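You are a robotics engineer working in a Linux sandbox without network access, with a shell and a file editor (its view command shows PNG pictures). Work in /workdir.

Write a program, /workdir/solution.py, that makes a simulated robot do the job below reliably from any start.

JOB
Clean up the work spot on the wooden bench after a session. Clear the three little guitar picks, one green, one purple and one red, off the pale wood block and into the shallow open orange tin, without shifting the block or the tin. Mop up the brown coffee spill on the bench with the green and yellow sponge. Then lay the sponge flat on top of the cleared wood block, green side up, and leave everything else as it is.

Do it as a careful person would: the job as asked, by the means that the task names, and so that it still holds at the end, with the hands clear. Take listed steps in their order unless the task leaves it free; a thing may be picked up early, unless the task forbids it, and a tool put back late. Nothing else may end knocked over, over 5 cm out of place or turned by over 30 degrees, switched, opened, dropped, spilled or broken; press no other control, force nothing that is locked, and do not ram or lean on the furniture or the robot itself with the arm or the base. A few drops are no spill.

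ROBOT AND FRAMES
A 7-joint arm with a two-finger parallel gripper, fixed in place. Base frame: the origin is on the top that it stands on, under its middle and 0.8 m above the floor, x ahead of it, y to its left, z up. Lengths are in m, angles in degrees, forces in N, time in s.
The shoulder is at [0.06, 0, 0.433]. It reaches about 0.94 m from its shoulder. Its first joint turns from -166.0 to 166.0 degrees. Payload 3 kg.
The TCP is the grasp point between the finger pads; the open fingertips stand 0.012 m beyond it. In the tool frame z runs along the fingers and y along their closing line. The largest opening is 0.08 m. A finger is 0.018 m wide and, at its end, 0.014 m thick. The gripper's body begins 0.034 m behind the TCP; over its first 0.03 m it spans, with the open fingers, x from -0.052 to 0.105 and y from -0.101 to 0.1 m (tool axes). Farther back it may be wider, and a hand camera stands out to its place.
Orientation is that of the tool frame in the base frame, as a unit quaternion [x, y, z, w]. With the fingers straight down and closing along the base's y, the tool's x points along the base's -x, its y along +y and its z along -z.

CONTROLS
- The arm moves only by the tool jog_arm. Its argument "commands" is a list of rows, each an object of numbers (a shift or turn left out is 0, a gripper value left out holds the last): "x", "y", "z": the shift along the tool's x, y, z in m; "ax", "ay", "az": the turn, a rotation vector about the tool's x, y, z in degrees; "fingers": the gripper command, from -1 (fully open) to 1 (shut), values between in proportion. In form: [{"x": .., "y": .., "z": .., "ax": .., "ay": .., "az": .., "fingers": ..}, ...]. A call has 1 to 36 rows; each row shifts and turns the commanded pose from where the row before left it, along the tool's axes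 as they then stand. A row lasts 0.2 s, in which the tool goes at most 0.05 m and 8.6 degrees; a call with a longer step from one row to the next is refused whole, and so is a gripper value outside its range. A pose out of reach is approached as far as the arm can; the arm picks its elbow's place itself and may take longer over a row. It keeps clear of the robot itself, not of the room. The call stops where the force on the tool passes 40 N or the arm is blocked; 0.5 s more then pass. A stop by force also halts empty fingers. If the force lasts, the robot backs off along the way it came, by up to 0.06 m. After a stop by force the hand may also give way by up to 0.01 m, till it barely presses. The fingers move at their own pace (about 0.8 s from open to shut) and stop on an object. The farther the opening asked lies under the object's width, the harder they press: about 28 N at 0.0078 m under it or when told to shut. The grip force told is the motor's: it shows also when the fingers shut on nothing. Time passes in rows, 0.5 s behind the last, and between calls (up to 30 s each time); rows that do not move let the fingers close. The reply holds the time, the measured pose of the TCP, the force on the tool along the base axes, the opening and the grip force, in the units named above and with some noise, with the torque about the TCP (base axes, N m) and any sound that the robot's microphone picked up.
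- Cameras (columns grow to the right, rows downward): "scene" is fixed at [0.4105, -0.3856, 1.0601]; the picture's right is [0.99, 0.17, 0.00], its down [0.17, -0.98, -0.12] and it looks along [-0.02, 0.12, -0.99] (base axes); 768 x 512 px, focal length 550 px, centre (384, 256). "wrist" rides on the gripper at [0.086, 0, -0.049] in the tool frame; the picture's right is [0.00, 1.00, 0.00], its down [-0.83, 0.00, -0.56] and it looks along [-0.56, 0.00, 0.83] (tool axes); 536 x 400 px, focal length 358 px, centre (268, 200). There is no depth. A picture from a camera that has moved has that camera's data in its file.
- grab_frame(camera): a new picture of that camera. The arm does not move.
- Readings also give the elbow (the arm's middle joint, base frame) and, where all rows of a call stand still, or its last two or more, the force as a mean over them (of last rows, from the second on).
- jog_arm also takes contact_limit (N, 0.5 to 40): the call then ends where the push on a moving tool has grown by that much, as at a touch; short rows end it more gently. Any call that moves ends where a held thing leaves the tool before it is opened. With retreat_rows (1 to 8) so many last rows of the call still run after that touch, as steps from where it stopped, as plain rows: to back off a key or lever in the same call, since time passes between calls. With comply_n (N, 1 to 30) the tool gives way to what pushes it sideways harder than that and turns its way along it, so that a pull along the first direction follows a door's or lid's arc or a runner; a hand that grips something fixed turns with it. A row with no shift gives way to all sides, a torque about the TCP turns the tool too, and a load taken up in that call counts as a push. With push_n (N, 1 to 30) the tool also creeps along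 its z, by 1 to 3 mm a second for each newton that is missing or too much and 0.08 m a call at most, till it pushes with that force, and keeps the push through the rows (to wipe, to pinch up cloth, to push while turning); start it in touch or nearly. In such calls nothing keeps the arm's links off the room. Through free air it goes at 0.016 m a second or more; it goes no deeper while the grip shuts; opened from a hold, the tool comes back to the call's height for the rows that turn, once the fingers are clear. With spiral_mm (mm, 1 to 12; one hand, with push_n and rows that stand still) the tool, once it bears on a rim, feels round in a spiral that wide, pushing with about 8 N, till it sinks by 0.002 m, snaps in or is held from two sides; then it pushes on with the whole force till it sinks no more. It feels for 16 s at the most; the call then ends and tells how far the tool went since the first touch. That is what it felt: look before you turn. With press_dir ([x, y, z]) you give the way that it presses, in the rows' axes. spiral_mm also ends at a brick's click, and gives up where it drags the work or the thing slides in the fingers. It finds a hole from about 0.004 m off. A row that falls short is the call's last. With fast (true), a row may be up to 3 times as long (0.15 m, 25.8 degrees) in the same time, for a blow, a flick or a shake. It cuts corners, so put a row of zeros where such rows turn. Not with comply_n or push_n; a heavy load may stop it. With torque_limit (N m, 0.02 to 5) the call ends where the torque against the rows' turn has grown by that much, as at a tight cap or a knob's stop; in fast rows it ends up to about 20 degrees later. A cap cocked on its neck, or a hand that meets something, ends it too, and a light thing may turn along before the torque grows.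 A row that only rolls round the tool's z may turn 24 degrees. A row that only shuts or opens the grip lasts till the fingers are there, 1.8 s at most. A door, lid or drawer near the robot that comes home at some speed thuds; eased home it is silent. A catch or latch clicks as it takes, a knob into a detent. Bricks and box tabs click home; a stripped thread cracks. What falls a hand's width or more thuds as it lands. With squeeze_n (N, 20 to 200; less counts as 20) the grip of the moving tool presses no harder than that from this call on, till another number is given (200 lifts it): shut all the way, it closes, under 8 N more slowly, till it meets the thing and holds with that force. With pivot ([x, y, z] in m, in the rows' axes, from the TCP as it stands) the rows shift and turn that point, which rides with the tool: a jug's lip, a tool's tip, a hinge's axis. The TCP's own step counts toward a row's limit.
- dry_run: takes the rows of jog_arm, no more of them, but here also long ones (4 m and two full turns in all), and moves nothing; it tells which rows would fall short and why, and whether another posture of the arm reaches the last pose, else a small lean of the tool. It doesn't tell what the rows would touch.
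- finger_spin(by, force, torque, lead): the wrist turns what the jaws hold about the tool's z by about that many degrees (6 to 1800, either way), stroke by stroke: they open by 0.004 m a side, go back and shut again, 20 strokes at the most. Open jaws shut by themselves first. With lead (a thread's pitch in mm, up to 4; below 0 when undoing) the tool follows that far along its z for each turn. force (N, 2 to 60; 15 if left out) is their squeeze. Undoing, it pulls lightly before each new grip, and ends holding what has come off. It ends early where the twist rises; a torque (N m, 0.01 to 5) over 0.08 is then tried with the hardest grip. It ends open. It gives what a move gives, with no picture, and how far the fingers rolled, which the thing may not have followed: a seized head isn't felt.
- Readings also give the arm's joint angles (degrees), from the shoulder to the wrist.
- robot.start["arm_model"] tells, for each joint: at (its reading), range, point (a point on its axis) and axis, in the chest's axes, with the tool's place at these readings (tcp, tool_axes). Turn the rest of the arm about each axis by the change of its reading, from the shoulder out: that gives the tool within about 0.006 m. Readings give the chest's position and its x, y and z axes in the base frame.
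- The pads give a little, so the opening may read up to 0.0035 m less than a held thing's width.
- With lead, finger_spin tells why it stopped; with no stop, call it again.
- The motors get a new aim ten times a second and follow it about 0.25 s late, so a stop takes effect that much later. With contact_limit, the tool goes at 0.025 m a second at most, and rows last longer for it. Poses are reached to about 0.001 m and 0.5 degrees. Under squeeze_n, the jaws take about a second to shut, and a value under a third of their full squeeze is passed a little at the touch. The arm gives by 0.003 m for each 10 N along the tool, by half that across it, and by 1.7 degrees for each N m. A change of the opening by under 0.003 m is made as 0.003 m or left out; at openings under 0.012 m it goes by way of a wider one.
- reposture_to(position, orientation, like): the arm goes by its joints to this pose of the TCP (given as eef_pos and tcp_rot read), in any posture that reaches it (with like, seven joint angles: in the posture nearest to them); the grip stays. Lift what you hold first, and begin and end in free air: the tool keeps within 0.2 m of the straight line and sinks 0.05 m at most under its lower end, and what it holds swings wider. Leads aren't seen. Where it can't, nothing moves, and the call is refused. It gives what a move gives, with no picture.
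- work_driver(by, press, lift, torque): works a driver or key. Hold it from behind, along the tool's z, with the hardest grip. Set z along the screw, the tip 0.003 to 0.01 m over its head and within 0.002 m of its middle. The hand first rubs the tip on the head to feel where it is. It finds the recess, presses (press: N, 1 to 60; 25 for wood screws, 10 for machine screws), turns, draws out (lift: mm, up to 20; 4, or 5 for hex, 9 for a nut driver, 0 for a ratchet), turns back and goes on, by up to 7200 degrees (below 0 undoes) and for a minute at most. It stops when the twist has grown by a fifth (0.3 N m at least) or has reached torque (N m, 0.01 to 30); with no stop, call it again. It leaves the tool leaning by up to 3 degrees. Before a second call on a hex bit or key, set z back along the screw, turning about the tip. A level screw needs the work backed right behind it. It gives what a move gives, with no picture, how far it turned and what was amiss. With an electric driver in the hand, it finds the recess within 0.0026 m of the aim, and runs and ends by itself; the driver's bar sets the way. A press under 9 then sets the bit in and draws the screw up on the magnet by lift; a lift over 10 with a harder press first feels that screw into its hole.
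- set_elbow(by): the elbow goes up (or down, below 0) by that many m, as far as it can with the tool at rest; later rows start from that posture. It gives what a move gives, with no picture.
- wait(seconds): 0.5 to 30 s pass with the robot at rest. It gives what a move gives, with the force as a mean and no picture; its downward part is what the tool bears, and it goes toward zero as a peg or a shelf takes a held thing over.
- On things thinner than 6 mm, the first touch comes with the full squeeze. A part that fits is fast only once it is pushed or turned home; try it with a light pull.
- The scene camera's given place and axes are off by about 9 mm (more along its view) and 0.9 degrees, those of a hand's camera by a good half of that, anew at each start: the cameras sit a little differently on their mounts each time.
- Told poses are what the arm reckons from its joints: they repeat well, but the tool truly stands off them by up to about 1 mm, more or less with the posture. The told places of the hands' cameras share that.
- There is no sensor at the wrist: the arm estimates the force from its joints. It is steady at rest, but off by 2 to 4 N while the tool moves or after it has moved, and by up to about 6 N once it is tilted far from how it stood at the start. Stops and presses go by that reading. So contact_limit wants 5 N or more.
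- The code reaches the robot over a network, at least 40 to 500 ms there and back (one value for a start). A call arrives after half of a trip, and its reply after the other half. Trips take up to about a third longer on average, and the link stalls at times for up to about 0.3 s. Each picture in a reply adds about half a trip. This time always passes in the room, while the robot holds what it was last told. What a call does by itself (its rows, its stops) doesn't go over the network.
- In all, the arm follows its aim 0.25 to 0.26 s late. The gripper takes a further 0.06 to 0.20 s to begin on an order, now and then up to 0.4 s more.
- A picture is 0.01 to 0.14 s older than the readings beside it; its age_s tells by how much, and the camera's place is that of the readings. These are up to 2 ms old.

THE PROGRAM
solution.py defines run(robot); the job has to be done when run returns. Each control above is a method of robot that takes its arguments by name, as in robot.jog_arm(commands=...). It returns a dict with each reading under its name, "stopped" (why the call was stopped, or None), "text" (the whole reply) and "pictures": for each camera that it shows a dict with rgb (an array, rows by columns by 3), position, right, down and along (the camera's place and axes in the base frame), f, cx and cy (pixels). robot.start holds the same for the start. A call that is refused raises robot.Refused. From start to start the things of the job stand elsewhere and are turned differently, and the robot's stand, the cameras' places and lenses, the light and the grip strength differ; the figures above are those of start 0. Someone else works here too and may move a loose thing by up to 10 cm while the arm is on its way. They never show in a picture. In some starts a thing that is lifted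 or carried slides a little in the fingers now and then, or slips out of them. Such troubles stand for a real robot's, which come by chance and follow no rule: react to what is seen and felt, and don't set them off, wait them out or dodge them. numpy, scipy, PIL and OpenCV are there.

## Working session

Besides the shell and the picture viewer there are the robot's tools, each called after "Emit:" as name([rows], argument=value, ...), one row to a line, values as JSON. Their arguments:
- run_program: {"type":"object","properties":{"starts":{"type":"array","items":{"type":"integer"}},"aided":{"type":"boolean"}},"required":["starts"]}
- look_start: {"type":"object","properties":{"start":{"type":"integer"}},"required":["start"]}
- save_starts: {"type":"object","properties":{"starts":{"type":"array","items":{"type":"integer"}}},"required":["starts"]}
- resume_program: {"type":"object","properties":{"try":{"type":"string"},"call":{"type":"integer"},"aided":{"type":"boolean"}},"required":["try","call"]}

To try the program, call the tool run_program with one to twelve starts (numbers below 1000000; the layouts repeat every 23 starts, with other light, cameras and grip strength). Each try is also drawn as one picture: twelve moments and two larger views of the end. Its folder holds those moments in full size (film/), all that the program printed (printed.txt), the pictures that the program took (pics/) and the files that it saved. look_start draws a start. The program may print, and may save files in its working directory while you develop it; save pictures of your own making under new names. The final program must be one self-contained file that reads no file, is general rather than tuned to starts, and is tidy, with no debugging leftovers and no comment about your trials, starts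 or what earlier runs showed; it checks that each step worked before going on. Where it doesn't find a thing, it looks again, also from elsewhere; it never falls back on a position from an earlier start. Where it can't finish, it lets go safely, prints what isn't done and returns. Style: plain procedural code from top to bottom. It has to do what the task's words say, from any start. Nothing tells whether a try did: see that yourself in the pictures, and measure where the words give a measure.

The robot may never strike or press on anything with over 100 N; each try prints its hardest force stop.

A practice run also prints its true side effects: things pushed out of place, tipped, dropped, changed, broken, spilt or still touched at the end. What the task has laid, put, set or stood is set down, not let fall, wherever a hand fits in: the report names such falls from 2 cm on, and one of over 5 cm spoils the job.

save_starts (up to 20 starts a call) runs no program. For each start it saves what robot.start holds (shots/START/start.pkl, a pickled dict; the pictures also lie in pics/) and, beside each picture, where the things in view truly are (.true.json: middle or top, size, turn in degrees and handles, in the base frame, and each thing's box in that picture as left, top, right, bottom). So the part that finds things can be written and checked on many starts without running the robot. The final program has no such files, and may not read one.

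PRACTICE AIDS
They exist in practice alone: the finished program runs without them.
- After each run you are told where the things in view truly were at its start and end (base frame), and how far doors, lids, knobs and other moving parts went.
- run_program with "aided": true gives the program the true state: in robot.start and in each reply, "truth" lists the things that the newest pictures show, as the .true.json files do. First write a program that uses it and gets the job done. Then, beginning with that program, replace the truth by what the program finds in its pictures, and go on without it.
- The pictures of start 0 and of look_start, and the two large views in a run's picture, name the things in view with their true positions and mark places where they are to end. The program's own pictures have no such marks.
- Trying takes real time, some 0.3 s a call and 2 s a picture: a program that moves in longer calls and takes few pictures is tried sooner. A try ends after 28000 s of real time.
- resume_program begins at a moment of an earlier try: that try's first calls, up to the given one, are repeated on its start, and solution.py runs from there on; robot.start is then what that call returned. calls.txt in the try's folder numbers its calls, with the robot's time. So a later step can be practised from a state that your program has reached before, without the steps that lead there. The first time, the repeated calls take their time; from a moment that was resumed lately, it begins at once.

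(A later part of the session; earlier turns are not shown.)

```bash
cd /workdir/work && wc -l p*.py dev_tail.py && cat p1_head.py && cat build.sh && cat dev_tail.py
```

```text
   53 p1_head.py
  387 p2_see.py
  360 p3_move.py
  582 p4_job.py
   22 pics.py
   56 dev_tail.py
 1460 total
"""Put three guitar picks into a tin, mop up a spill and lay the sponge on the wood block.

Lengths are in m and angles in degrees, in the robot's base frame; the bench top is z = 0.
"""
import itertools
import re

import cv2
import numpy as np
from scipy import ndimage
from scipy.optimize import least_squares
from scipy.spatial.transform import Rotation

# The things of the job: length, width, height.
BLOCK = (0.160, 0.060, 0.045)
TIN = (0.095, 0.078, 0.020)
SPONGE = (0.090, 0.060, 0.032)
SCOURER = 0.007                         # thickness of the sponge's green layer
TIN_FLOOR = 0.004
TIN_WALL = 0.003
PICK_THICKNESS = 0.0015
PICK_OUTLINE = 0.001 * np.array([(0, -17.45), (7.25, -9.6), (13, 4.05), (10.9, 10.05),
                                 (0, 12.55), (-10.9, 10.05), (-13, 4.05), (-7.25, -9.6)])
PICK_COLOURS = ("green", "purple", "red")
WOOD_TINT = np.array([0.21, 0.27])      # log(red / green) and log(green / blue)

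# The robot.
SHOULDER = np.array([0.06, 0.0, 0.433])
UPPER_ARM, FOREARM = 0.3266, 0.3928
WRIST_BACK, WRIST_ASIDE = 0.207, 0.088  # from the TCP to the middle of the wrist
FINGERTIP = 0.0123                      # beyond the TCP
OPEN = 0.08
CAMERA_AHEAD, CAMERA_ABOVE = 0.086, 0.049
STAND = (0.35, 0.34, 0.10)              # the plate that the arm is bolted to
STAND_PLACE = {"xy": np.array([-0.015, 0.05]), "yaw": 0.0, "z": 0.0}

# The shelf that runs along the back of the bench.
SHELF_DISTANCE, SHELF_HEIGHT = 0.39, 0.43   # from the arm's first joint, and over the bench

# How the work is done.
HIGH = 0.28                             # a height of the TCP that clears all on the bench
DRAWN_IN = 0.31                         # a radius at which the arm can turn freely
SPONGE_HOLD = 0.024                     # the TCP's height over the sponge's underside
SPONGE_SQUEEZED = 0.040
SPONGE_PITCHES = (0, 15, 25, -12)
MAP_CORNER, MAP_CELL, MAP_COUNT = np.array([-0.5, -1.0]), 0.01, (200, 160)
MAP_LEVELS = (0.0, 0.015, 0.03, 0.045, 0.06, 0.08, 0.10, 0.13, 0.17, 0.23)


class Unfinished(Exception):
    """A step can't be completed."""


#!/bin/bash
cd /workdir/work
cat p1_head.py p2_see.py p3_move.py p4_job.py > final.py
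if [ "$1" = final ]; then cp final.py ../solution.py; else cat final.py dev_tail.py > ../solution.py; fi
python3 -m py_compile ../solution.py && wc -l final.py


# ---- dev only
import time as _t, json as _j, pickle as _pk, traceback as _tb
_L=open('log.txt','w'); _T0=_t.process_time()
def _s(v,d=0):
        if 'robot' in v: return 'job'
        if 'light' in v: return 'view'
        return '{'+','.join('%s:%s'%(k,_s(x,d+1)) for k,x in v.items() if k not in('view','outline','border','tint','pixel','points','picks','whole','area'))+'}'
    if isinstance(v,np.ndarray): return str(np.round(v,4).tolist()).replace(' ','') if v.size<8 else 'arr%s'%(v.shape,)
    if isinstance(v,(list,tuple)): return '['+','.join(_s(x,d+1) for x in v[:5])+']'
    if isinstance(v,(float,np.floating)): return '%.4g'%v
    if callable(v): return v.__name__
    return str(v)
def _log(*a): _L.write(' '.join(map(str,a))+'\n'); _L.flush()
def _wrap(n):
    f=globals()[n]
    def g(*a,**k):
        t=_t.process_time()
        if n in _ENTER: _log('>>',n)
        r=f(*a,**k)
        _log('  =',n,_s([x for x in a if not(isinstance(x,dict) and('robot' in x or 'light' in x))]) if n in _ARGS else '','->',_s(r),'(%.1fs)'%(_t.process_time()-t)); return r
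    g.__name__=n; globals()[n]=g
_ENTER='survey clear_picks take_pick put_pick mop_spill take_sponge drag_sponge wipe lay_sponge find_block search_picks last_check let_go set_sponge_down'.split()
_ARGS='plan_grasp plan_wipe'.split()
for _n in _ENTER+'plan_wipe plan_release plan_drag fit_mount fit_box see_tin see_sponge see_spill see_stain see_tin_contents loose_picks picks_on_block_level pick_clusters block_is_still_there'.split(): _wrap(_n)
_pp=plan_pinch
def plan_pinch(job,pick,picks):
    r=_pp(job,pick,picks); _log('  = pinch',pick['colour'],_s(r),'skew %.0f'%abs(wrap(r[0][3]+90-pick['yaw'],180))); return r
_pg=plan_grasp
def plan_grasp(job,s,pc):
    r=_pg(job,s,pc)
    if s is job['sponge']: _log('  = grasp',_s(pc),_s(r))
    return r
class _R:
    def __init__(s,r): s._r=r; s.start=r.start; s.Refused=r.Refused; s.n=0
    def __getattr__(s,n):
        f=getattr(s._r,n)
        def g(**k):
            r=f(**k); s.n+=1
            if n=='grab_frame':
                _log('#%d'%s.n,'PIC',k['camera'],[(t['name'][:6],t['centre'],t.get('yaw')) for t in r.get('truth',[]) if t['name'] in('guitar pick','sponge','orange pick tin','wood block')]); return r
            ax=Rotation.from_quat(r['tcp_rot']).as_matrix()
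            _log('#%d'%s.n,n[:4],k.get('camera') or len(k.get('commands',[])),''.join(' '+x[:4] for x in k if x not in('commands','camera')),'t%.1f'%r['time'],r['eef_pos'],'y%.0f p%.0f'%(heading(ax[:,1])+90,np.degrees(np.arcsin(ax[2,0]))),'F',r['force'],'op',r['opening'],'g',r['gripper_force'],'q',[round(x) for x in r['joint angles']],(r['stopped'] or '')[:70], 'SHORT' if 'short' in r['text'] else '', [l for l in r['text'].split('\n') if not l.startswith(('time','eef_pos','tcp_rot','force','ft_t','opening','gripper_f','joint','elbow','chest','stop'))] or '')
            return r
        return g
_run=run; _JOB={}
_tr=take_reading
def take_reading(job,r):
    _JOB['job']=job; return _tr(job,r)
def run(robot):
    try: _run(_R(robot))
    except Exception: _log(_tb.format_exc()); print(_tb.format_exc()[-600:])
    j=_JOB['job']; print('t',j['reading']['time'],'cpu %.0f'%(_t.process_time()-_T0))
    _pk.dump({k:({a:b for a,b in v.items() if a!='view'} if isinstance(v,dict) else v) for k,v in j.items() if k not in('robot','reading')},open('job.pkl','wb'))
```

```bash
cd /workdir/work && cat p2_see.py
```

```text
# ---------------------------------------------------------------- plane geometry

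def turn2(angle):
    c, s = np.cos(np.radians(angle)), np.sin(np.radians(angle))
    return np.array([[c, -s], [s, c]])


def towards(angle):
    return np.stack([np.cos(np.radians(angle)), np.sin(np.radians(angle))], -1)


def heading(vector):
    return np.degrees(np.arctan2(vector[..., 1], vector[..., 0]))


def distance(one, other):
    return np.linalg.norm(np.asarray(one)[..., :2] - np.asarray(other)[..., :2], axis=-1)


def wrap(angle, period=360.0):
    return (angle + period / 2) % period - period / 2


def at_height(points, z):
    points = np.asarray(points, float)
    return np.concatenate([points[..., :2], np.full(points.shape[:-1] + (1,), z)], -1)


def in_frame(thing, points):
    """Points in the axes of a thing, which is a dict with its middle "xy" and its "yaw"."""
    return (np.asarray(points)[..., :2] - thing["xy"]) @ turn2(thing["yaw"])


def from_frame(thing, points):
    return np.asarray(points) @ turn2(thing["yaw"]).T + thing["xy"]


def corners(thing, size, margin=0.0):
    half = np.array(size[:2]) / 2 + margin
    return from_frame(thing, np.array([(-1, -1), (1, -1), (1, 1), (-1, 1)]) * half)


def outside(thing, size, points):
    """How far points lie outside a thing's rectangle; below 0 within it."""
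    return (np.abs(in_frame(thing, points)) - np.array(size[:2]) / 2).max(-1)


def grid(*axes):
    return np.stack(np.meshgrid(*axes), -1).reshape(-1, len(axes))


def box_points(*ranges, spacing=0.017):
    return grid(*(np.linspace(low, high, int(np.ceil((high - low) / spacing)) + 1)
                  for low, high in ranges))


def sides_of(outline):
    """A convex, anticlockwise outline's outward normals and its sides' distances from 0."""
    sides = np.roll(outline, -1, 0) - outline
    normals = np.stack([sides[:, 1], -sides[:, 0]], 1) / np.linalg.norm(sides, axis=1)[:, None]
    return normals, (normals * outline).sum(1)


def outside_outline(outline, points):
    normals, distances = sides_of(outline)
    return (np.asarray(points)[..., :2] @ normals.T - distances).max(-1)


def area_of(outline):
    return cv2.contourArea(np.float32(outline * 1000)) / 1e6


def middle_of(outline):
    moments = cv2.moments(np.float32(outline * 1000))
    return np.array([moments["m10"], moments["m01"]]) / max(moments["m00"], 1e-9) / 1000


# ---------------------------------------------------------------- pictures

def make_view(picture):
    """A picture as tint (two log colour ratios) and log brightness, with its camera."""
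    logs = np.log(cv2.GaussianBlur(np.float32(picture["rgb"]), (0, 0), 0.9) + 4)
    tint = np.dstack([logs[..., 0] - logs[..., 1], logs[..., 1] - logs[..., 2]])
    light = logs.mean(2)
    woody = (np.linalg.norm(tint - WOOD_TINT, axis=2) < 0.17) & (light > 3.0)
    wood = np.median(tint[woody], 0) if woody.mean() > 0.05 else WOOD_TINT
    eye = np.array(picture["position"], float)
    axes = np.array([picture["right"], picture["down"], picture["along"]], float)
    return {"tint": np.float32(tint - wood), "light": light, "shown": np.ones(light.shape, bool),
            "told": (eye, axes), "eye": eye, "axes": axes, "f": picture["f"],
            "centre": np.array([picture["cx"], picture["cy"]]) - 0.5}


def remount(view, mount):
    """The view with its camera shifted (m) and turned (rad) in the camera's own axes."""
    eye, axes = view["told"]
    return dict(view, eye=eye + mount[:3] @ axes,
                axes=Rotation.from_rotvec(mount[3:]).as_matrix() @ axes)


def to_pixels(view, points):
    local = (np.asarray(points) - view["eye"]) @ view["axes"].T
    return view["centre"] + view["f"] * local[..., :2] / np.maximum(local[..., 2:], 1e-3)


def to_plane(view, pixels, z):
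    rays = at_height((np.asarray(pixels, float) - view["centre"]) / view["f"], 1.0) @ view["axes"]
    return view["eye"][:2] + rays[..., :2] * (z - view["eye"][2]) / np.minimum(rays[..., 2:], -1e-3)


def sample(view, image, points):
    """The image's values where the points show in it; 0 for points beyond its borders."""
    pixels = np.clip(np.round(to_pixels(view, points)), -1, 9999).astype(int)
    rows, columns = image.shape[:2]
    inside = (pixels >= 0).all(-1) & (pixels < (columns, rows)).all(-1)
    values = image[np.clip(pixels[..., 1], 0, rows - 1), np.clip(pixels[..., 0], 0, columns - 1)]
    values[~inside] = 0
    return values


def top_down(view, image, frame, z, half, step):
    """The image as seen from above, on the level z around a frame; rows run along its y."""
    count = 2 * int(round(half / step)) + 1
    cells = np.float32([(0, 0), (1, 0), (1, 1), (0, 1)]) * 10 + count // 2
    pixels = to_pixels(view, at_height(from_frame(frame, (cells - count // 2) * step), z))
    warp = cv2.getPerspectiveTransform(cells, np.float32(pixels))
    return cv2.warpPerspective(np.float32(image), warp, (count, count),
                               flags=cv2.INTER_LINEAR | cv2.WARP_INVERSE_MAP)


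def steepness(image):
    return np.sqrt(sum(cv2.Sobel(image, cv2.CV_32F, *way, scale=1 / 8) ** 2
                       for way in ((1, 0), (0, 1))).sum(2))


def patches(view, mask, z, least_area, gap=3):
    """The mask's patches with their outlines on the level z; "cut" if partly out of sight."""
    mask = mask & view["shown"]
    joined = cv2.morphologyEx(np.uint8(mask), cv2.MORPH_CLOSE, np.ones((gap, gap)))
    inner = ndimage.binary_erosion(view["shown"], iterations=gap)
    found = []
    for contour in cv2.findContours(joined, cv2.RETR_EXTERNAL, cv2.CHAIN_APPROX_NONE)[0]:
        outline = to_plane(view, contour[:, 0], z)
        own = inner[contour[:, 0, 1], contour[:, 0, 0]]
        if own.sum() < 8 or area_of(outline) < least_area:
            continue
        inside = cv2.drawContours(np.zeros_like(joined), [contour], 0, 1, -1) > 0
        middle, sides, yaw = cv2.minAreaRect(np.float32(outline * 1000))
        found.append({"xy": np.array(middle) / 1000, "yaw": yaw, "length": max(sides) / 1000,
                      "area": area_of(outline), "outline": outline, "border": contour[own, 0],
                      "cut": not own.all(), "tint": np.median(view["tint"][inside & mask], 0)})
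    return found


def bare_wood(view):
    """The mask of the large, even areas of bench or floor."""
    image = cv2.GaussianBlur(np.dstack([view["tint"], view["light"] * 0.3]), (0, 0), 1.6)
    even = (steepness(image) < 0.016) & (np.linalg.norm(image[..., :2], axis=2) < 0.3)
    labels, _ = ndimage.label(ndimage.binary_opening(even & view["shown"], np.ones((5, 5))))
    sizes = np.bincount(labels.ravel())
    tints = [np.bincount(labels.ravel(), image[..., part].ravel()) / sizes for part in (0, 1)]
    woody = (sizes > 2500) & (np.hypot(*tints) < 0.14) | (sizes > 20000)
    return ndimage.binary_closing(woody[labels] & (labels > 0), np.ones((7, 7)))


# ---------------------------------------------------------------- finding things in a picture

def fit_silhouette(view, patch, size, low, high):
    """The pose of a box whose part between two levels shows as the patch."""
    pixels = patch["border"][::max(1, len(patch["border"]) // 150)]
    layers = np.array([to_plane(view, pixels, z) for z in np.linspace(low, high, 3)])
    grain = max(0.001, np.linalg.norm(at_height(patch["xy"], high) - view["eye"]) / view["f"])

    def misses(guess):
        return outside({"xy": guess[:2] * grain, "yaw": guess[2]}, size, layers).min(0) / grain

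    middle = middle_of(layers[1]) / grain
    fit = min((least_squares(misses, [*middle, patch["yaw"] + turn], loss="soft_l1", max_nfev=40)
               for turn in (0, 90)), key=lambda fit: fit.cost)
    filled = min(1.0, patch["area"] / (0.9 * size[0] * size[1]))
    return {"xy": fit.x[:2] * grain, "yaw": fit.x[2], "z": high - size[2], "cut": patch["cut"],
            "misfit": np.mean(np.abs(fit.fun)) + (1 if patch["cut"] else 8) * (1 - filled)}


def best_fit(fits):
    return min((fit for fit in fits if fit["misfit"] < 3), key=lambda fit: fit["misfit"], default=None)


def see_sponge(view):
    """The sponge by its green face, on the bench or on the block."""
    red, yellow = view["tint"].transpose(2, 0, 1)
    fits = []
    for top in (SPONGE[2], SPONGE[2] + BLOCK[2]):
        for patch in patches(view, (red < -0.36) & (yellow > -0.35), top, 0.002):
            if patch["tint"][1] > -0.2 and patch["length"] < 0.15:
                fits.append(fit_silhouette(view, patch, SPONGE, top - SCOURER, top))
    return best_fit(fits)


def see_tin(view):
    red, yellow = view["tint"].transpose(2, 0, 1)
    fits = []
    for orange in ((red > 0.2) & (yellow > -0.35), (red > 0.24) & (yellow < red - 0.08)):
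        for patch in patches(view, orange, TIN[2], 0.003):
            if -0.52 < patch["tint"][1] - patch["tint"][0] < 0 and patch["length"] < 0.15:
                fits.append(fit_silhouette(view, patch, TIN, 0.0, TIN[2]))
    return best_fit(fits)


def see_spill(view):
    """The brown, dark, puddle-sized patch with bare wood around it."""
    red, yellow = view["tint"].transpose(2, 0, 1)
    brown = (red > 0.08) & (yellow > 0.1) & (red + yellow > 0.33)
    brown &= (yellow > red - 0.15) | (view["light"] < 2.9)
    bare = bare_wood(view)
    best, best_score = None, 0.0
    for patch in patches(view, brown, 0.0, 0.001, gap=9):
        hull = cv2.convexHull(np.float32(patch["outline"]))[:, 0].astype(float)
        spokes = patch["outline"] - patch["xy"]
        spokes *= 1 + 0.016 / np.linalg.norm(spokes, axis=1, keepdims=True).clip(0.005)
        ring = at_height(patch["xy"] + spokes, 0.0)
        ring = ring[sample(view, view["shown"], ring)]
        if patch["length"] > 0.13 or len(ring) < 20 or patch["tint"][1] < patch["tint"][0] - 0.26:
            continue
        around = np.mean(sample(view, bare, ring))
        darker = (np.median(sample(view, view["light"], ring))
                  - np.median(sample(view, view["light"], at_height(patch["outline"], 0.0))))
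        if around > 0.55 and darker > 0.2 and around * patch["area"] > best_score:
            best, best_score = dict(patch, outline=hull, z=0.0), around * patch["area"]
    return best


def see_stain(view, spill):
    """The points at the spill's place that are still browner than the wood around it."""
    span = np.arange(-1, 1, 0.002 / spill["length"]) * spill["length"]
    points = at_height(spill["xy"] + grid(span, span), 0.0)
    points = points[sample(view, view["shown"], points)]
    apart = outside_outline(spill["outline"], points)
    tints = sample(view, cv2.GaussianBlur(view["tint"], (0, 0), 2), points)
    ring = (apart > 0.008) & (apart < 0.03) & (np.linalg.norm(tints, axis=1) < 0.25)
    wood = np.percentile(tints[ring].sum(1), 85) if ring.sum() > 50 else 0.1
    stained = (tints.sum(1) > wood + 0.08) & (tints[:, 1] > tints[:, 0] - 0.1)
    return points[stained & (apart < 0.004), :2]


def even_regions(view, limit):
    """Labels of the areas of even tint, each grown up to the steepest change around it."""
    tint = cv2.GaussianBlur(view["tint"], (0, 0), 0.9)
    labels, _ = ndimage.label(ndimage.binary_opening(steepness(tint) < limit, np.ones((2, 2))))
    grown = np.int32(labels)
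    nearest = ndimage.distance_transform_edt(labels == 0, return_distances=False, return_indices=True)
    grown = grown[tuple(nearest)]
    means = np.stack([ndimage.mean(tint[..., c], labels, np.arange(labels.max() + 1)) for c in (0, 1)], 1)
    for _ in range(3):
        for shift in ((0, 1), (1, 0), (0, -1), (-1, 0)):
            other = np.roll(grown, shift, (0, 1))
            rows, columns = np.nonzero((other != grown) & (labels == 0))
            own, near = (np.linalg.norm(tint[rows, columns] - means[g[rows, columns]], axis=1)
                         for g in (grown, other))
            grown[rows[near < own], columns[near < own]] = other[rows[near < own], columns[near < own]]
    return grown, np.bincount(labels.ravel()), means


def pick_colour(tint):
    hue = heading(tint) % 360
    if np.linalg.norm(tint) < 0.16 or 0 < hue < 135:
        return None
    return "green" if hue < 245 else "purple" if hue < 291 else "red"


def fit_pick(view, pixels):
    """A pick's outline fitted to a region's border: its place, and its height by its size."""
    level = BLOCK[2] + PICK_THICKNESS / 2
    points = to_plane(view, pixels, level)
    middle, drop = middle_of(points), view["eye"][2] - level
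    flank = (middle - view["eye"][:2]) * PICK_THICKNESS / drop / 2
    normals, distances = sides_of(PICK_OUTLINE)

    def misses(guess):
        turned = normals @ turn2(guess[2]).T
        return ((points - middle - guess[:2] / 1000) @ turned.T - np.abs(turned @ flank)
                - distances * guess[3]).max(1) * 1000

    scale = np.sqrt(area_of(points) / area_of(PICK_OUTLINE))
    guesses = [np.array([0, 0, yaw, scale]) for yaw in range(0, 360, 10)]
    guesses.sort(key=lambda guess: np.std(misses(guess)))
    fit = min((least_squares(misses, guess, loss="cauchy", f_scale=0.3, x_scale=[1, 1, 5, 0.05],
                             max_nfev=25) for guess in guesses[:4]), key=lambda fit: fit.cost)
    scale = max(fit.x[3], 0.1)
    return {"pixel": to_pixels(view, at_height(middle + fit.x[:2] / 1000, level)), "yaw": fit.x[2],
            "z": view["eye"][2] - drop / scale, "misfit": np.mean(np.abs(fit.fun)) / scale,
            "whole": np.mean(fit.fun > -0.6 * scale)}


def see_picks(view, rough=False):
    """The pick-shaped patches of the picks' colours; rough lets less exact shapes pass."""
    found = []
    for limit in (0.022, 0.04, 0.07):
        labels, core_sizes, tints = even_regions(view, limit)
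        for label, box in enumerate(ndimage.find_objects(labels), 1):
            colour = pick_colour(tints[label])
            if box is None or colour is None or core_sizes[label] < 8:
                continue
            region = ndimage.binary_fill_holes(labels[box] == label)
            fine = cv2.resize(np.uint8(region), None, fx=4, fy=4, interpolation=cv2.INTER_NEAREST)
            border = max(cv2.findContours(fine, cv2.RETR_EXTERNAL, cv2.CHAIN_APPROX_NONE)[0], key=len)
            pixels = (border[::max(1, len(border) // 120), 0] - 1.5) / 4 + (box[1].start, box[0].start)
            points = to_plane(view, pixels, BLOCK[2] / 2)
            sides = cv2.minAreaRect(np.float32(points * 1000))[1]
            if not (0.00022 < area_of(points) < 0.0016 and max(sides) < 1.6 * min(sides)):
                continue
            ring = at_height(middle_of(points) + 0.026 * towards(np.arange(0, 360, 15)), BLOCK[2] / 2)
            if rough and np.mean(np.linalg.norm(sample(view, view["tint"], ring), axis=1) < 0.2) < 0.4:
                continue
            pick = fit_pick(view, pixels)
            if pick["misfit"] < (1.6 if rough else 0.75):
                found.append(dict(pick, colour=colour, tint=tints[label]))
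    picks = []
    for pick in sorted(found, key=lambda pick: pick["misfit"]):
        pick["xy"] = to_plane(view, pick["pixel"], BLOCK[2])
        if all(np.linalg.norm(pick["xy"] - other["xy"]) > 0.008 for other in picks):
            picks.append(pick)
    return picks


def see_tin_contents(view, tin):
    """How many picks lie in the tin, and the points of its floor that they cover."""
    floor = box_points(*((-side / 2 + TIN_WALL, side / 2 - TIN_WALL) for side in TIN[:2]), spacing=0.002)
    floor = from_frame(tin, floor)
    tints = sample(view, view["tint"], at_height(floor, TIN_FLOOR + PICK_THICKNESS))
    red, yellow = tints.T
    covered = (np.hypot(red, yellow) > 0.2) & ((red < 0.08) & (red + yellow < -0.2) | (yellow < red - 0.58))
    colours = [pick_colour(tint) for tint in tints[covered]]
    by_colour = sum(colours.count(colour) * 0.002 ** 2 > 0.00012 for colour in PICK_COLOURS)
    by_area = int(covered.sum() * 0.002 ** 2 / area_of(PICK_OUTLINE) + 0.6)
    return max(by_colour, by_area), floor[covered]


def edge_scores(view, frame, size, half, step):
    """For each place around the frame: how well the picture shows a box's edges there."""
    length, width, height = size
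    stack = np.dstack([view["tint"] * 1.5, view["light"], ndimage.binary_erosion(view["shown"], iterations=3)])
    stack = np.float32(stack)
    spots = np.arange(-int(round(half / step)), int(round(half / step)) + 1) * step
    eye = in_frame(frame, view["eye"])
    total = 0.0
    for z in (height - 0.001, 0.0):
        image = top_down(view, stack, frame, z, half, step)
        valid = cv2.erode(np.float32(image[..., 3] > 0.99), np.ones((3, 3)))
        for axis, reach, side in ((0, length / 2, width), (1, width / 2, length)):
            slope = cv2.Sobel(image[..., :3], cv2.CV_32F, 1 - axis, axis, scale=0.002 / 8 / step)
            slope = np.clip(slope, -0.15, 0.15) * valid[..., None]
            parts = int(np.ceil(side / 0.06))
            span = (side - 0.008) / parts / step
            window = (1, int(span) | 1) if axis == 0 else (int(span) | 1, 1)
            line = np.tanh(np.linalg.norm(cv2.blur(slope, window), axis=2) / 0.06)
            for sign in (-1, 1):
                facing = sign * (eye[axis] - spots) > reach if z == 0 else np.ones(len(spots))
                for part in range(parts):
                    shift = np.array([sign * reach / step, (part - (parts - 1) / 2) * span])
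                    shift = shift if axis == 0 else shift[::-1]
                    moved = cv2.warpAffine(line, np.float32([[1, 0, -shift[0]], [0, 1, -shift[1]]]),
                                           line.shape)
                    total = total + moved * (facing[None, :] if axis == 0 else facing[:, None])
    return total, spots


def fit_box(views, guess, size, reach, turn, allowed=None):
    """The pose within reach and turn of the guess at which the views best show the box's edges."""
    best = dict(guess)
    for step, yaw_step in ((0.002, 3.0), (0.001, 1.0)):
        start, best = best, dict(best, score=-1.0)
        for yaw in start["yaw"] + np.arange(-turn, turn + 0.1, yaw_step):
            frame = {"xy": start["xy"], "yaw": yaw}
            results = [edge_scores(view, frame, size, reach + size[0] / 2 + 0.008, step) for view in views]
            scores = (sum(result[0] for result in results) / len(views)).ravel()
            places = from_frame(frame, grid(results[0][1], results[0][1]))
            near = np.flatnonzero(np.linalg.norm(places - start["xy"], axis=1) <= reach)
            if allowed is not None:
                near = near[allowed(places[near], yaw)]
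            if len(near) and scores[near].max() > best["score"]:
                index = near[np.argmax(scores[near])]
                best = {"xy": places[index], "yaw": yaw, "score": float(scores[index])}
        reach, turn = 0.004, 2.0
    return best
```

```bash
cd /workdir/work && cat p3_move.py
```

```text
# ---------------------------------------------------------------- the arm's reach and room
# A pose is [x, y, z, yaw, pitch]. Yaw is the heading of the hand's camera side, and pitch
# lifts that side, so that the fingers point towards it.

def tool_axes(poses):
    yaw, pitch = np.radians(poses[..., 3]), np.radians(poses[..., 4])
    c, s, level, tilt = np.cos(yaw), np.sin(yaw), np.cos(pitch), np.sin(pitch)
    return np.stack([np.stack([c * level, s * level, tilt], -1), np.stack([s, -c, 0 * c], -1),
                     np.stack([c * tilt, s * tilt, -level], -1)], -1)


def raised(poses, by):
    return poses + (0, 0, by, 0, 0)


def to_polar(poses):
    """Bearing and radius about the first joint, height, twist of the wrist, pitch."""
    bearing = heading(poses[..., :2] - SHOULDER[:2])
    twist = (poses[..., 3] - bearing - 45) % 360 + 45
    return np.stack([bearing, distance(poses, SHOULDER), poses[..., 2], twist, poses[..., 4]], -1)


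def from_polar(polar):
    poses = np.array(polar, float)
    poses[..., :2] = SHOULDER[:2] + polar[..., 1:2] * towards(polar[..., 0])
    poses[..., 3] += polar[..., 0]
    return poses


def radius_works(job, bearing, radius, z, twist, pitch):
    """Whether the elbow and the wrist stay within their limits, and clear of the shelf."""
    tilt, level = np.sin(np.radians(pitch)), np.cos(np.radians(pitch))
    out, aside = tilt * np.cos(np.radians(twist)), tilt * np.sin(np.radians(twist))
    offset = WRIST_ASIDE / np.sqrt(1 - out ** 2)
    back = WRIST_BACK - offset * out
    wrist_out = np.hypot(radius - offset - back * out, back * aside)
    wrist_up = z + back * level - SHOULDER[2]
    span = np.hypot(wrist_out, wrist_up)
    bend = (FOREARM ** 2 + span ** 2 - UPPER_ARM ** 2) / (2 * FOREARM * span)
    slope = np.arctan2(wrist_out, wrist_up) + np.arccos(np.clip(bend, -1, 1))
    sixth_joint = 168 - np.degrees(slope + np.arctan2(out, level))
    works = (span > 0.23) & (span < 0.711) & (sixth_joint > -31) & (radius > 0.16)
    if job["along_bench"] is None:
        return works
    # The last joint's housing stands over the hand, and the forearm ends to the left of the wrist.
    along, across = np.moveaxis(towards(bearing - job["along_bench"]), -1, 0)
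    sideways = np.maximum(np.abs((radius - WRIST_BACK * out) * across),
                          np.abs(wrist_out * across + 0.09 * along))
    return works & ((sideways + 0.06 < SHELF_DISTANCE) | (z + WRIST_BACK + 0.1 < SHELF_HEIGHT))


def reachable(job, poses):
    bearing, radius, z, twist, pitch = np.moveaxis(to_polar(poses), -1, 0)
    lean_aside = np.abs(pitch * np.sin(np.radians(twist)))
    return (radius_works(job, bearing, radius, z, twist, pitch) & (twist > 75) & (twist < 378)
            & (lean_aside <= np.interp(radius, (0.3, 0.45), (13, 30))))


def into_reach(job, polar):
    """Polar poses, each moved in or out as little as it takes to be reachable."""
    bearing, radius, z, twist, pitch = polar.T[..., None]
    radii = np.hstack([radius, np.tile(np.arange(0.16, 0.9, 0.002), (len(polar), 1))])
    works = radius_works(job, bearing, radii, z, twist, pitch)
    nearest = np.where(works, np.abs(radii - radius), 9).argmin(1)
    return np.column_stack([bearing, radii[np.arange(len(polar)), nearest], z, twist, pitch])


def above(job, pose, by):
    """The reachable pose that is that much higher."""
    return from_polar(into_reach(job, to_polar(raised(pose, by)[None])))[0]


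def body_points():
    """The gripper's body, its camera and the wrist above them, in the tool's axes."""
    return np.vstack([box_points((-0.052, 0.045), (-0.101, 0.101), (-0.066, -0.034)),
                      box_points((0.06, 0.108), (-0.032, 0.032), (-0.082, -0.034)),
                      box_points((-0.055, 0.055), (-0.06, 0.06), (-0.2, -0.1), spacing=0.04)])


def finger_points(opening):
    one = box_points((-0.009, 0.009), (opening / 2, opening / 2 + 0.014), (0.0, FINGERTIP), spacing=0.007)
    return np.vstack([one, one * (1, -1, 1)])


def place_points(poses, points):
    return poses[:, None, :3] + points @ tool_axes(poses).transpose(0, 2, 1)


def known_boxes(job):
    boxes = {"stand": (STAND_PLACE, STAND), "block": (job["block"], BLOCK),
             "tin": (job["tin"], TIN), "sponge": (job["sponge"], SPONGE)}
    return {name: box for name, box in boxes.items() if box[0] is not None}


def map_cells():
    return MAP_CORNER + grid(np.arange(MAP_COUNT[1]), np.arange(MAP_COUNT[0])) * MAP_CELL


def note_free_space(job, view):
    """Lower the map of heights wherever the view looks through to the bare bench."""
    bare = bare_wood(dict(view, shown=view["shown"] & ~view.get("arm", np.False_)))
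    cells, heights = map_cells(), job["heights"]
    for level in MAP_LEVELS:
        free = sample(view, bare, at_height(cells, level))
        heights[free] = np.minimum(heights[free], level)


def doubtful_heights(job):
    """How high things may stand at each cell of the map, leaving out the known ones."""
    cells, heights = map_cells(), job["heights"].copy()
    for thing, size in known_boxes(job).values():
        heights[outside(thing, size, cells) < 0.02] = 0.0
    if job["spill"] is not None:
        heights[distance(cells, job["spill"]["xy"]) < job["spill"]["length"] / 2 + 0.015] = 0.0
    return heights.reshape(MAP_COUNT)


def clashes(job, poses, points, margin, ignore=()):
    """For each pose: whether the tool's points meet a known thing, and their risk with others."""
    heights, hits, risks = doubtful_heights(job), [], []
    for start in range(0, len(poses), 500):
        placed = place_points(poses[start:start + 500], points)
        hit = np.zeros(placed.shape[:2], bool)
        for name, (thing, size) in known_boxes(job).items():
            if name not in ignore:
                low = placed[..., 2] < thing["z"] + size[2] + 0.005
                hit[low] |= outside(thing, size, placed[low]) < margin
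        cell = np.round((placed[..., :2] - MAP_CORNER) / MAP_CELL).astype(int)
        cell = np.clip(cell, 0, np.array(MAP_COUNT[::-1]) - 1)
        depth = heights[cell[..., 1], cell[..., 0]] - np.maximum(placed[..., 2], 0)
        hits.append(hit.any(1))
        risks.append(np.clip(depth / 0.01, 0, 1).sum(1))
    return np.concatenate(hits), np.concatenate(risks)


def rate_poses(job, poses, lower_parts, ignore=(), lift=0.035):
    """The cost of working at each pose; infinite where it's out of reach or a thing is in the way."""
    costs = np.full(len(poses), np.inf)
    index = np.flatnonzero(reachable(job, poses) & reachable(job, raised(poses, lift)))
    if len(index):
        body_hit, body_risk = clashes(job, poses[index], body_points(), 0.008, ("sponge",))
        lower_hit, lower_risk = clashes(job, poses[index], lower_parts, 0.005, ignore)
        costs[index] = np.where(body_hit | lower_hit, np.inf, np.sqrt(body_risk + lower_risk))
    return costs


def turning_cost(job, poses):
    return np.abs(to_polar(poses)[..., 3] - to_polar(job["pose"])[3]) / 200


# ---------------------------------------------------------------- moving

def take_reading(job, reading):
    axes = Rotation.from_quat(reading["tcp_rot"]).as_matrix()
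    job["reading"], job["axes"] = reading, axes
    job["pose"] = np.array([*reading["eef_pos"], heading(axes[:, 1]) + 90, np.degrees(np.arcsin(axes[2, 0]))])
    return reading


def is_gripping(job):
    return job["reading"]["gripper_force"] > 2.0


def set_opening(job, opening):
    job["opening"] = opening
    take_reading(job, job["robot"].jog_arm(commands=[{"fingers": float(1 - 2 * opening / OPEN)}]))


def make_rows(job, path, step):
    """Rows from the measured pose through the path, and for each the pose that it heads for."""
    position, axes, rows, aims = job["pose"][:3], job["axes"], [], []
    for aim, pose in enumerate(path):
        turn = Rotation.from_matrix(axes.T @ tool_axes(pose)).as_rotvec(degrees=True)
        shift = pose[:3] - position
        count = max(1, int(np.ceil(max(np.linalg.norm(shift) / step, np.linalg.norm(turn) / 8.4))))
        for _ in range(count):
            values = (*(shift / count) @ axes, *turn / count)
            rows.append(dict(zip(("x", "y", "z", "ax", "ay", "az"), map(float, values))))
            aims.append(aim)
            axes = axes @ Rotation.from_rotvec(turn / count, degrees=True).as_matrix()
        position = pose[:3]
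    return rows, aims


def follow(job, path, step=0.045, **options):
    """Move the tool through the poses; returns why it stopped short, or None."""
    for _ in range(12):
        rows, aims = make_rows(job, path, step)
        for first in range(0, len(rows), 36):
            reading = job["robot"].jog_arm(commands=rows[first:first + 36], **options)
            stopped = take_reading(job, reading)["stopped"]
            if stopped:
                break
        if not stopped or "held thing left" not in stopped:
            return stopped
        # A soft thing that shifts in the fingers stops the call too.
        if not is_gripping(job):
            return stopped
        row = re.search(r"row (\d+)", stopped)
        path = path[aims[min(first + int(row.group(1)) if row else first, len(aims) - 1)]:]
    return stopped


def move(job, path, step=0.045):
    """Move through free air. The move ends early if the held thing is lost."""
    stopped = follow(job, path, step)
    if stopped and "held thing left" not in stopped:
        raise Unfinished("the arm was stopped on its way")
    if job["held"] is not None and not is_gripping(job):
        job["held"] = None


def touch_down(job, pose, lowest, step):
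    """Lower the tool from the pose till it touches; tells whether it did."""
    bottom = raised(pose, lowest - pose[2])
    stopped = follow(job, [pose, bottom], step, contact_limit=5)
    return bool(stopped) and "held thing left" not in stopped


def rise(job, by):
    move(job, [above(job, job["pose"], by)], step=0.025)


def route(job, goal, cruise):
    """Poses that go up to the cruising height, round the first joint and down to the goal."""
    stops = to_polar(np.array([job["pose"], job["pose"], goal, goal]))
    stops[1:3, 2] = cruise
    if abs(stops[3, 3] - stops[0, 3]) > 30:
        stops[1:3, 4] = 0.0
    stops[1:3] = into_reach(job, stops[1:3])
    path = []
    for one, other in zip(stops, stops[1:]):
        bearing, radius, z, twist, pitch = other - one
        length = np.linalg.norm([np.radians(bearing) * max(one[1], other[1]), radius, z])
        turn = max(np.hypot(bearing + twist, pitch), abs(twist) / 1.5)
        if length > 0.001 or turn > 0.5:
            path.extend(np.linspace(one, other, int(np.ceil(max(length / 0.04, turn / 8))) + 1)[1:])
    return from_polar(into_reach(job, np.array(path or [stops[3]])))


def carried_points(job):
    fingers = finger_points(job["opening"])
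    return fingers if job["held"] is None else np.vstack([fingers, job["held"]["points"]])


def travel(job, goal):
    """Go to the pose on the lowest route that is seen to be clear."""
    lowest = max(job["pose"][2], goal[2])
    heights = [lowest, *np.arange(lowest + 0.025, HIGH, 0.03), max(lowest, HIGH)]
    points = np.vstack([body_points(), carried_points(job)])
    points = np.vstack([points, points + (0, 0, 0.012)])
    routes, costs = [route(job, goal, height) for height in heights], []
    for height, path in zip(heights, routes):
        hit, risk = clashes(job, path, points, 0.01)
        costs.append(20 * hit.sum() + np.sqrt(risk.sum()) + (height - lowest) / 0.03)
    move(job, routes[int(np.argmin(costs))])


def swing_to(job, bearing, radius, twist=180):
    """Go to a place high over the bench, turning about the first joint at the smaller radius."""
    start = to_polar(job["pose"])
    corner = (start[0], radius) if radius < start[1] else (bearing, start[1])
    for place, turned in ((corner, start[3]), ((bearing, radius), twist)):
        travel(job, from_polar(np.array([*place, HIGH, turned, 0])))


# ---------------------------------------------------------------- looking

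def wrist_view(job, picture):
    """The view of the hand's camera, without the fingers and what they hold."""
    view = make_view(picture)
    top = 155 if job["held"] is not None and job["held"]["name"] == "sponge" else 308
    view["shown"][top:] = False
    if job["opening"] == OPEN:
        view["shown"][top:, 150:385] = True
    return remount(view, job["mount"])


def scene_view(job, picture, reading):
    """The view of the fixed camera, with a generous mask of the arm."""
    view, tcp = make_view(picture), np.array(reading["eef_pos"])
    joints = [at_height(SHOULDER, STAND[2]), SHOULDER, reading["elbow"], tcp + (0, 0, WRIST_BACK), tcp + (0, 0, 0.05)]
    arm = np.zeros(view["shown"].shape, np.uint8)
    for point in np.vstack([np.linspace(one, other, 10) for one, other in zip(joints, joints[1:])]):
        depth = max((point - view["eye"]) @ view["axes"][2], 0.05)
        middle = np.clip(to_pixels(view, point), -5000, 5000).astype(int)
        cv2.circle(arm, tuple(map(int, middle)), int(view["f"] * 0.13 / depth), 1, -1)
    return dict(view, eye=view["eye"] + job["scene_shift"], arm=arm > 0)


def look(job, camera="wrist"):
    picture = job["robot"].grab_frame(camera=camera)["pictures"][camera]
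    view = wrist_view(job, picture) if camera == "wrist" else scene_view(job, picture, job["reading"])
    if job["calibrated"]:
        note_free_space(job, view)
    return view


def look_at(job, xy, level, height, twists=None, slant=32.0):
    """A picture of a place on a level by the hand's camera, with the TCP that high over it."""
    if twists is None:
        twists = np.append(np.arange(90, 361, 15), np.clip(to_polar(job["pose"])[3], 80, 370))
    bearing, drop = heading(xy - SHOULDER[:2]), height + CAMERA_ABOVE
    yaws = bearing + np.array(twists, float)
    places = xy + (drop * np.tan(np.radians(slant)) - CAMERA_AHEAD) * towards(yaws)
    polar = into_reach(job, to_polar(np.column_stack([at_height(places, level + height), yaws, 0 * yaws])))
    polar[:, 3] = np.clip(polar[:, 3], 78, 375)
    poses = from_polar(polar)
    sight = poses[:, :2] + CAMERA_AHEAD * towards(poses[:, 3]) - xy
    ahead = np.degrees(np.arctan2((sight * towards(poses[:, 3])).sum(1), drop)) - slant
    aside = np.degrees(np.arctan2((sight * towards(poses[:, 3] + 90)).sum(1), drop))
    hit, risk = clashes(job, poses, np.vstack([body_points(), carried_points(job)]), 0.01)
    costs = (ahead / 8) ** 2 + (aside / 20) ** 2 + 20 * hit + np.sqrt(risk) / 2 + turning_cost(job, poses)
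    travel(job, poses[np.argmin(costs)])
    return look(job)


def far_views(job, last_seen):
    """Views to search in, each taken when it is asked for: ever more of the bench."""
    if last_seen is not None:
        yield look_at(job, last_seen, 0.0, 0.24)
    yield look(job, "scene")
    middle = heading(job["scene_middle"] - SHOULDER[:2])
    for bearing in np.clip((middle - 75, middle + 75), -100, 100):
        swing_to(job, bearing, DRAWN_IN)
        yield look(job, "scene")
    for twist, turns in ((180, (60, 20, -20, -60)), (360, (-50, 0, 50))):
        for bearing in np.clip(middle + np.array(turns), -100, 100):
            swing_to(job, bearing, DRAWN_IN, twist)
            yield look(job)


def look_closely(job, see, thing):
    """The thing as seen whole and from near by, with that view; None if it isn't there."""
    for height in (0.13, 0.15, 0.19):
        view = look_at(job, thing["xy"], thing["z"], height)
        aim, thing = thing["xy"], see(view)
        if thing is None:
            return None
        if not thing["cut"] and distance(thing["xy"], aim) < 0.04:
            break
    return dict(thing, view=view)


def find(job, name, see):
    """Find a thing anew: where it was last seen, else by searching the bench."""
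    last = job[name]
    found = look_closely(job, see, last) if last is not None else None
    if found is None:
        for view in far_views(job, last["xy"] if last is not None else None):
            glimpse = see(view)
            found = look_closely(job, see, dict(glimpse, z=0.0)) if glimpse is not None else None
            if found is not None:
                break
        else:
            raise Unfinished(f"the {name} wasn't found")
    job[name] = found
    return found
```

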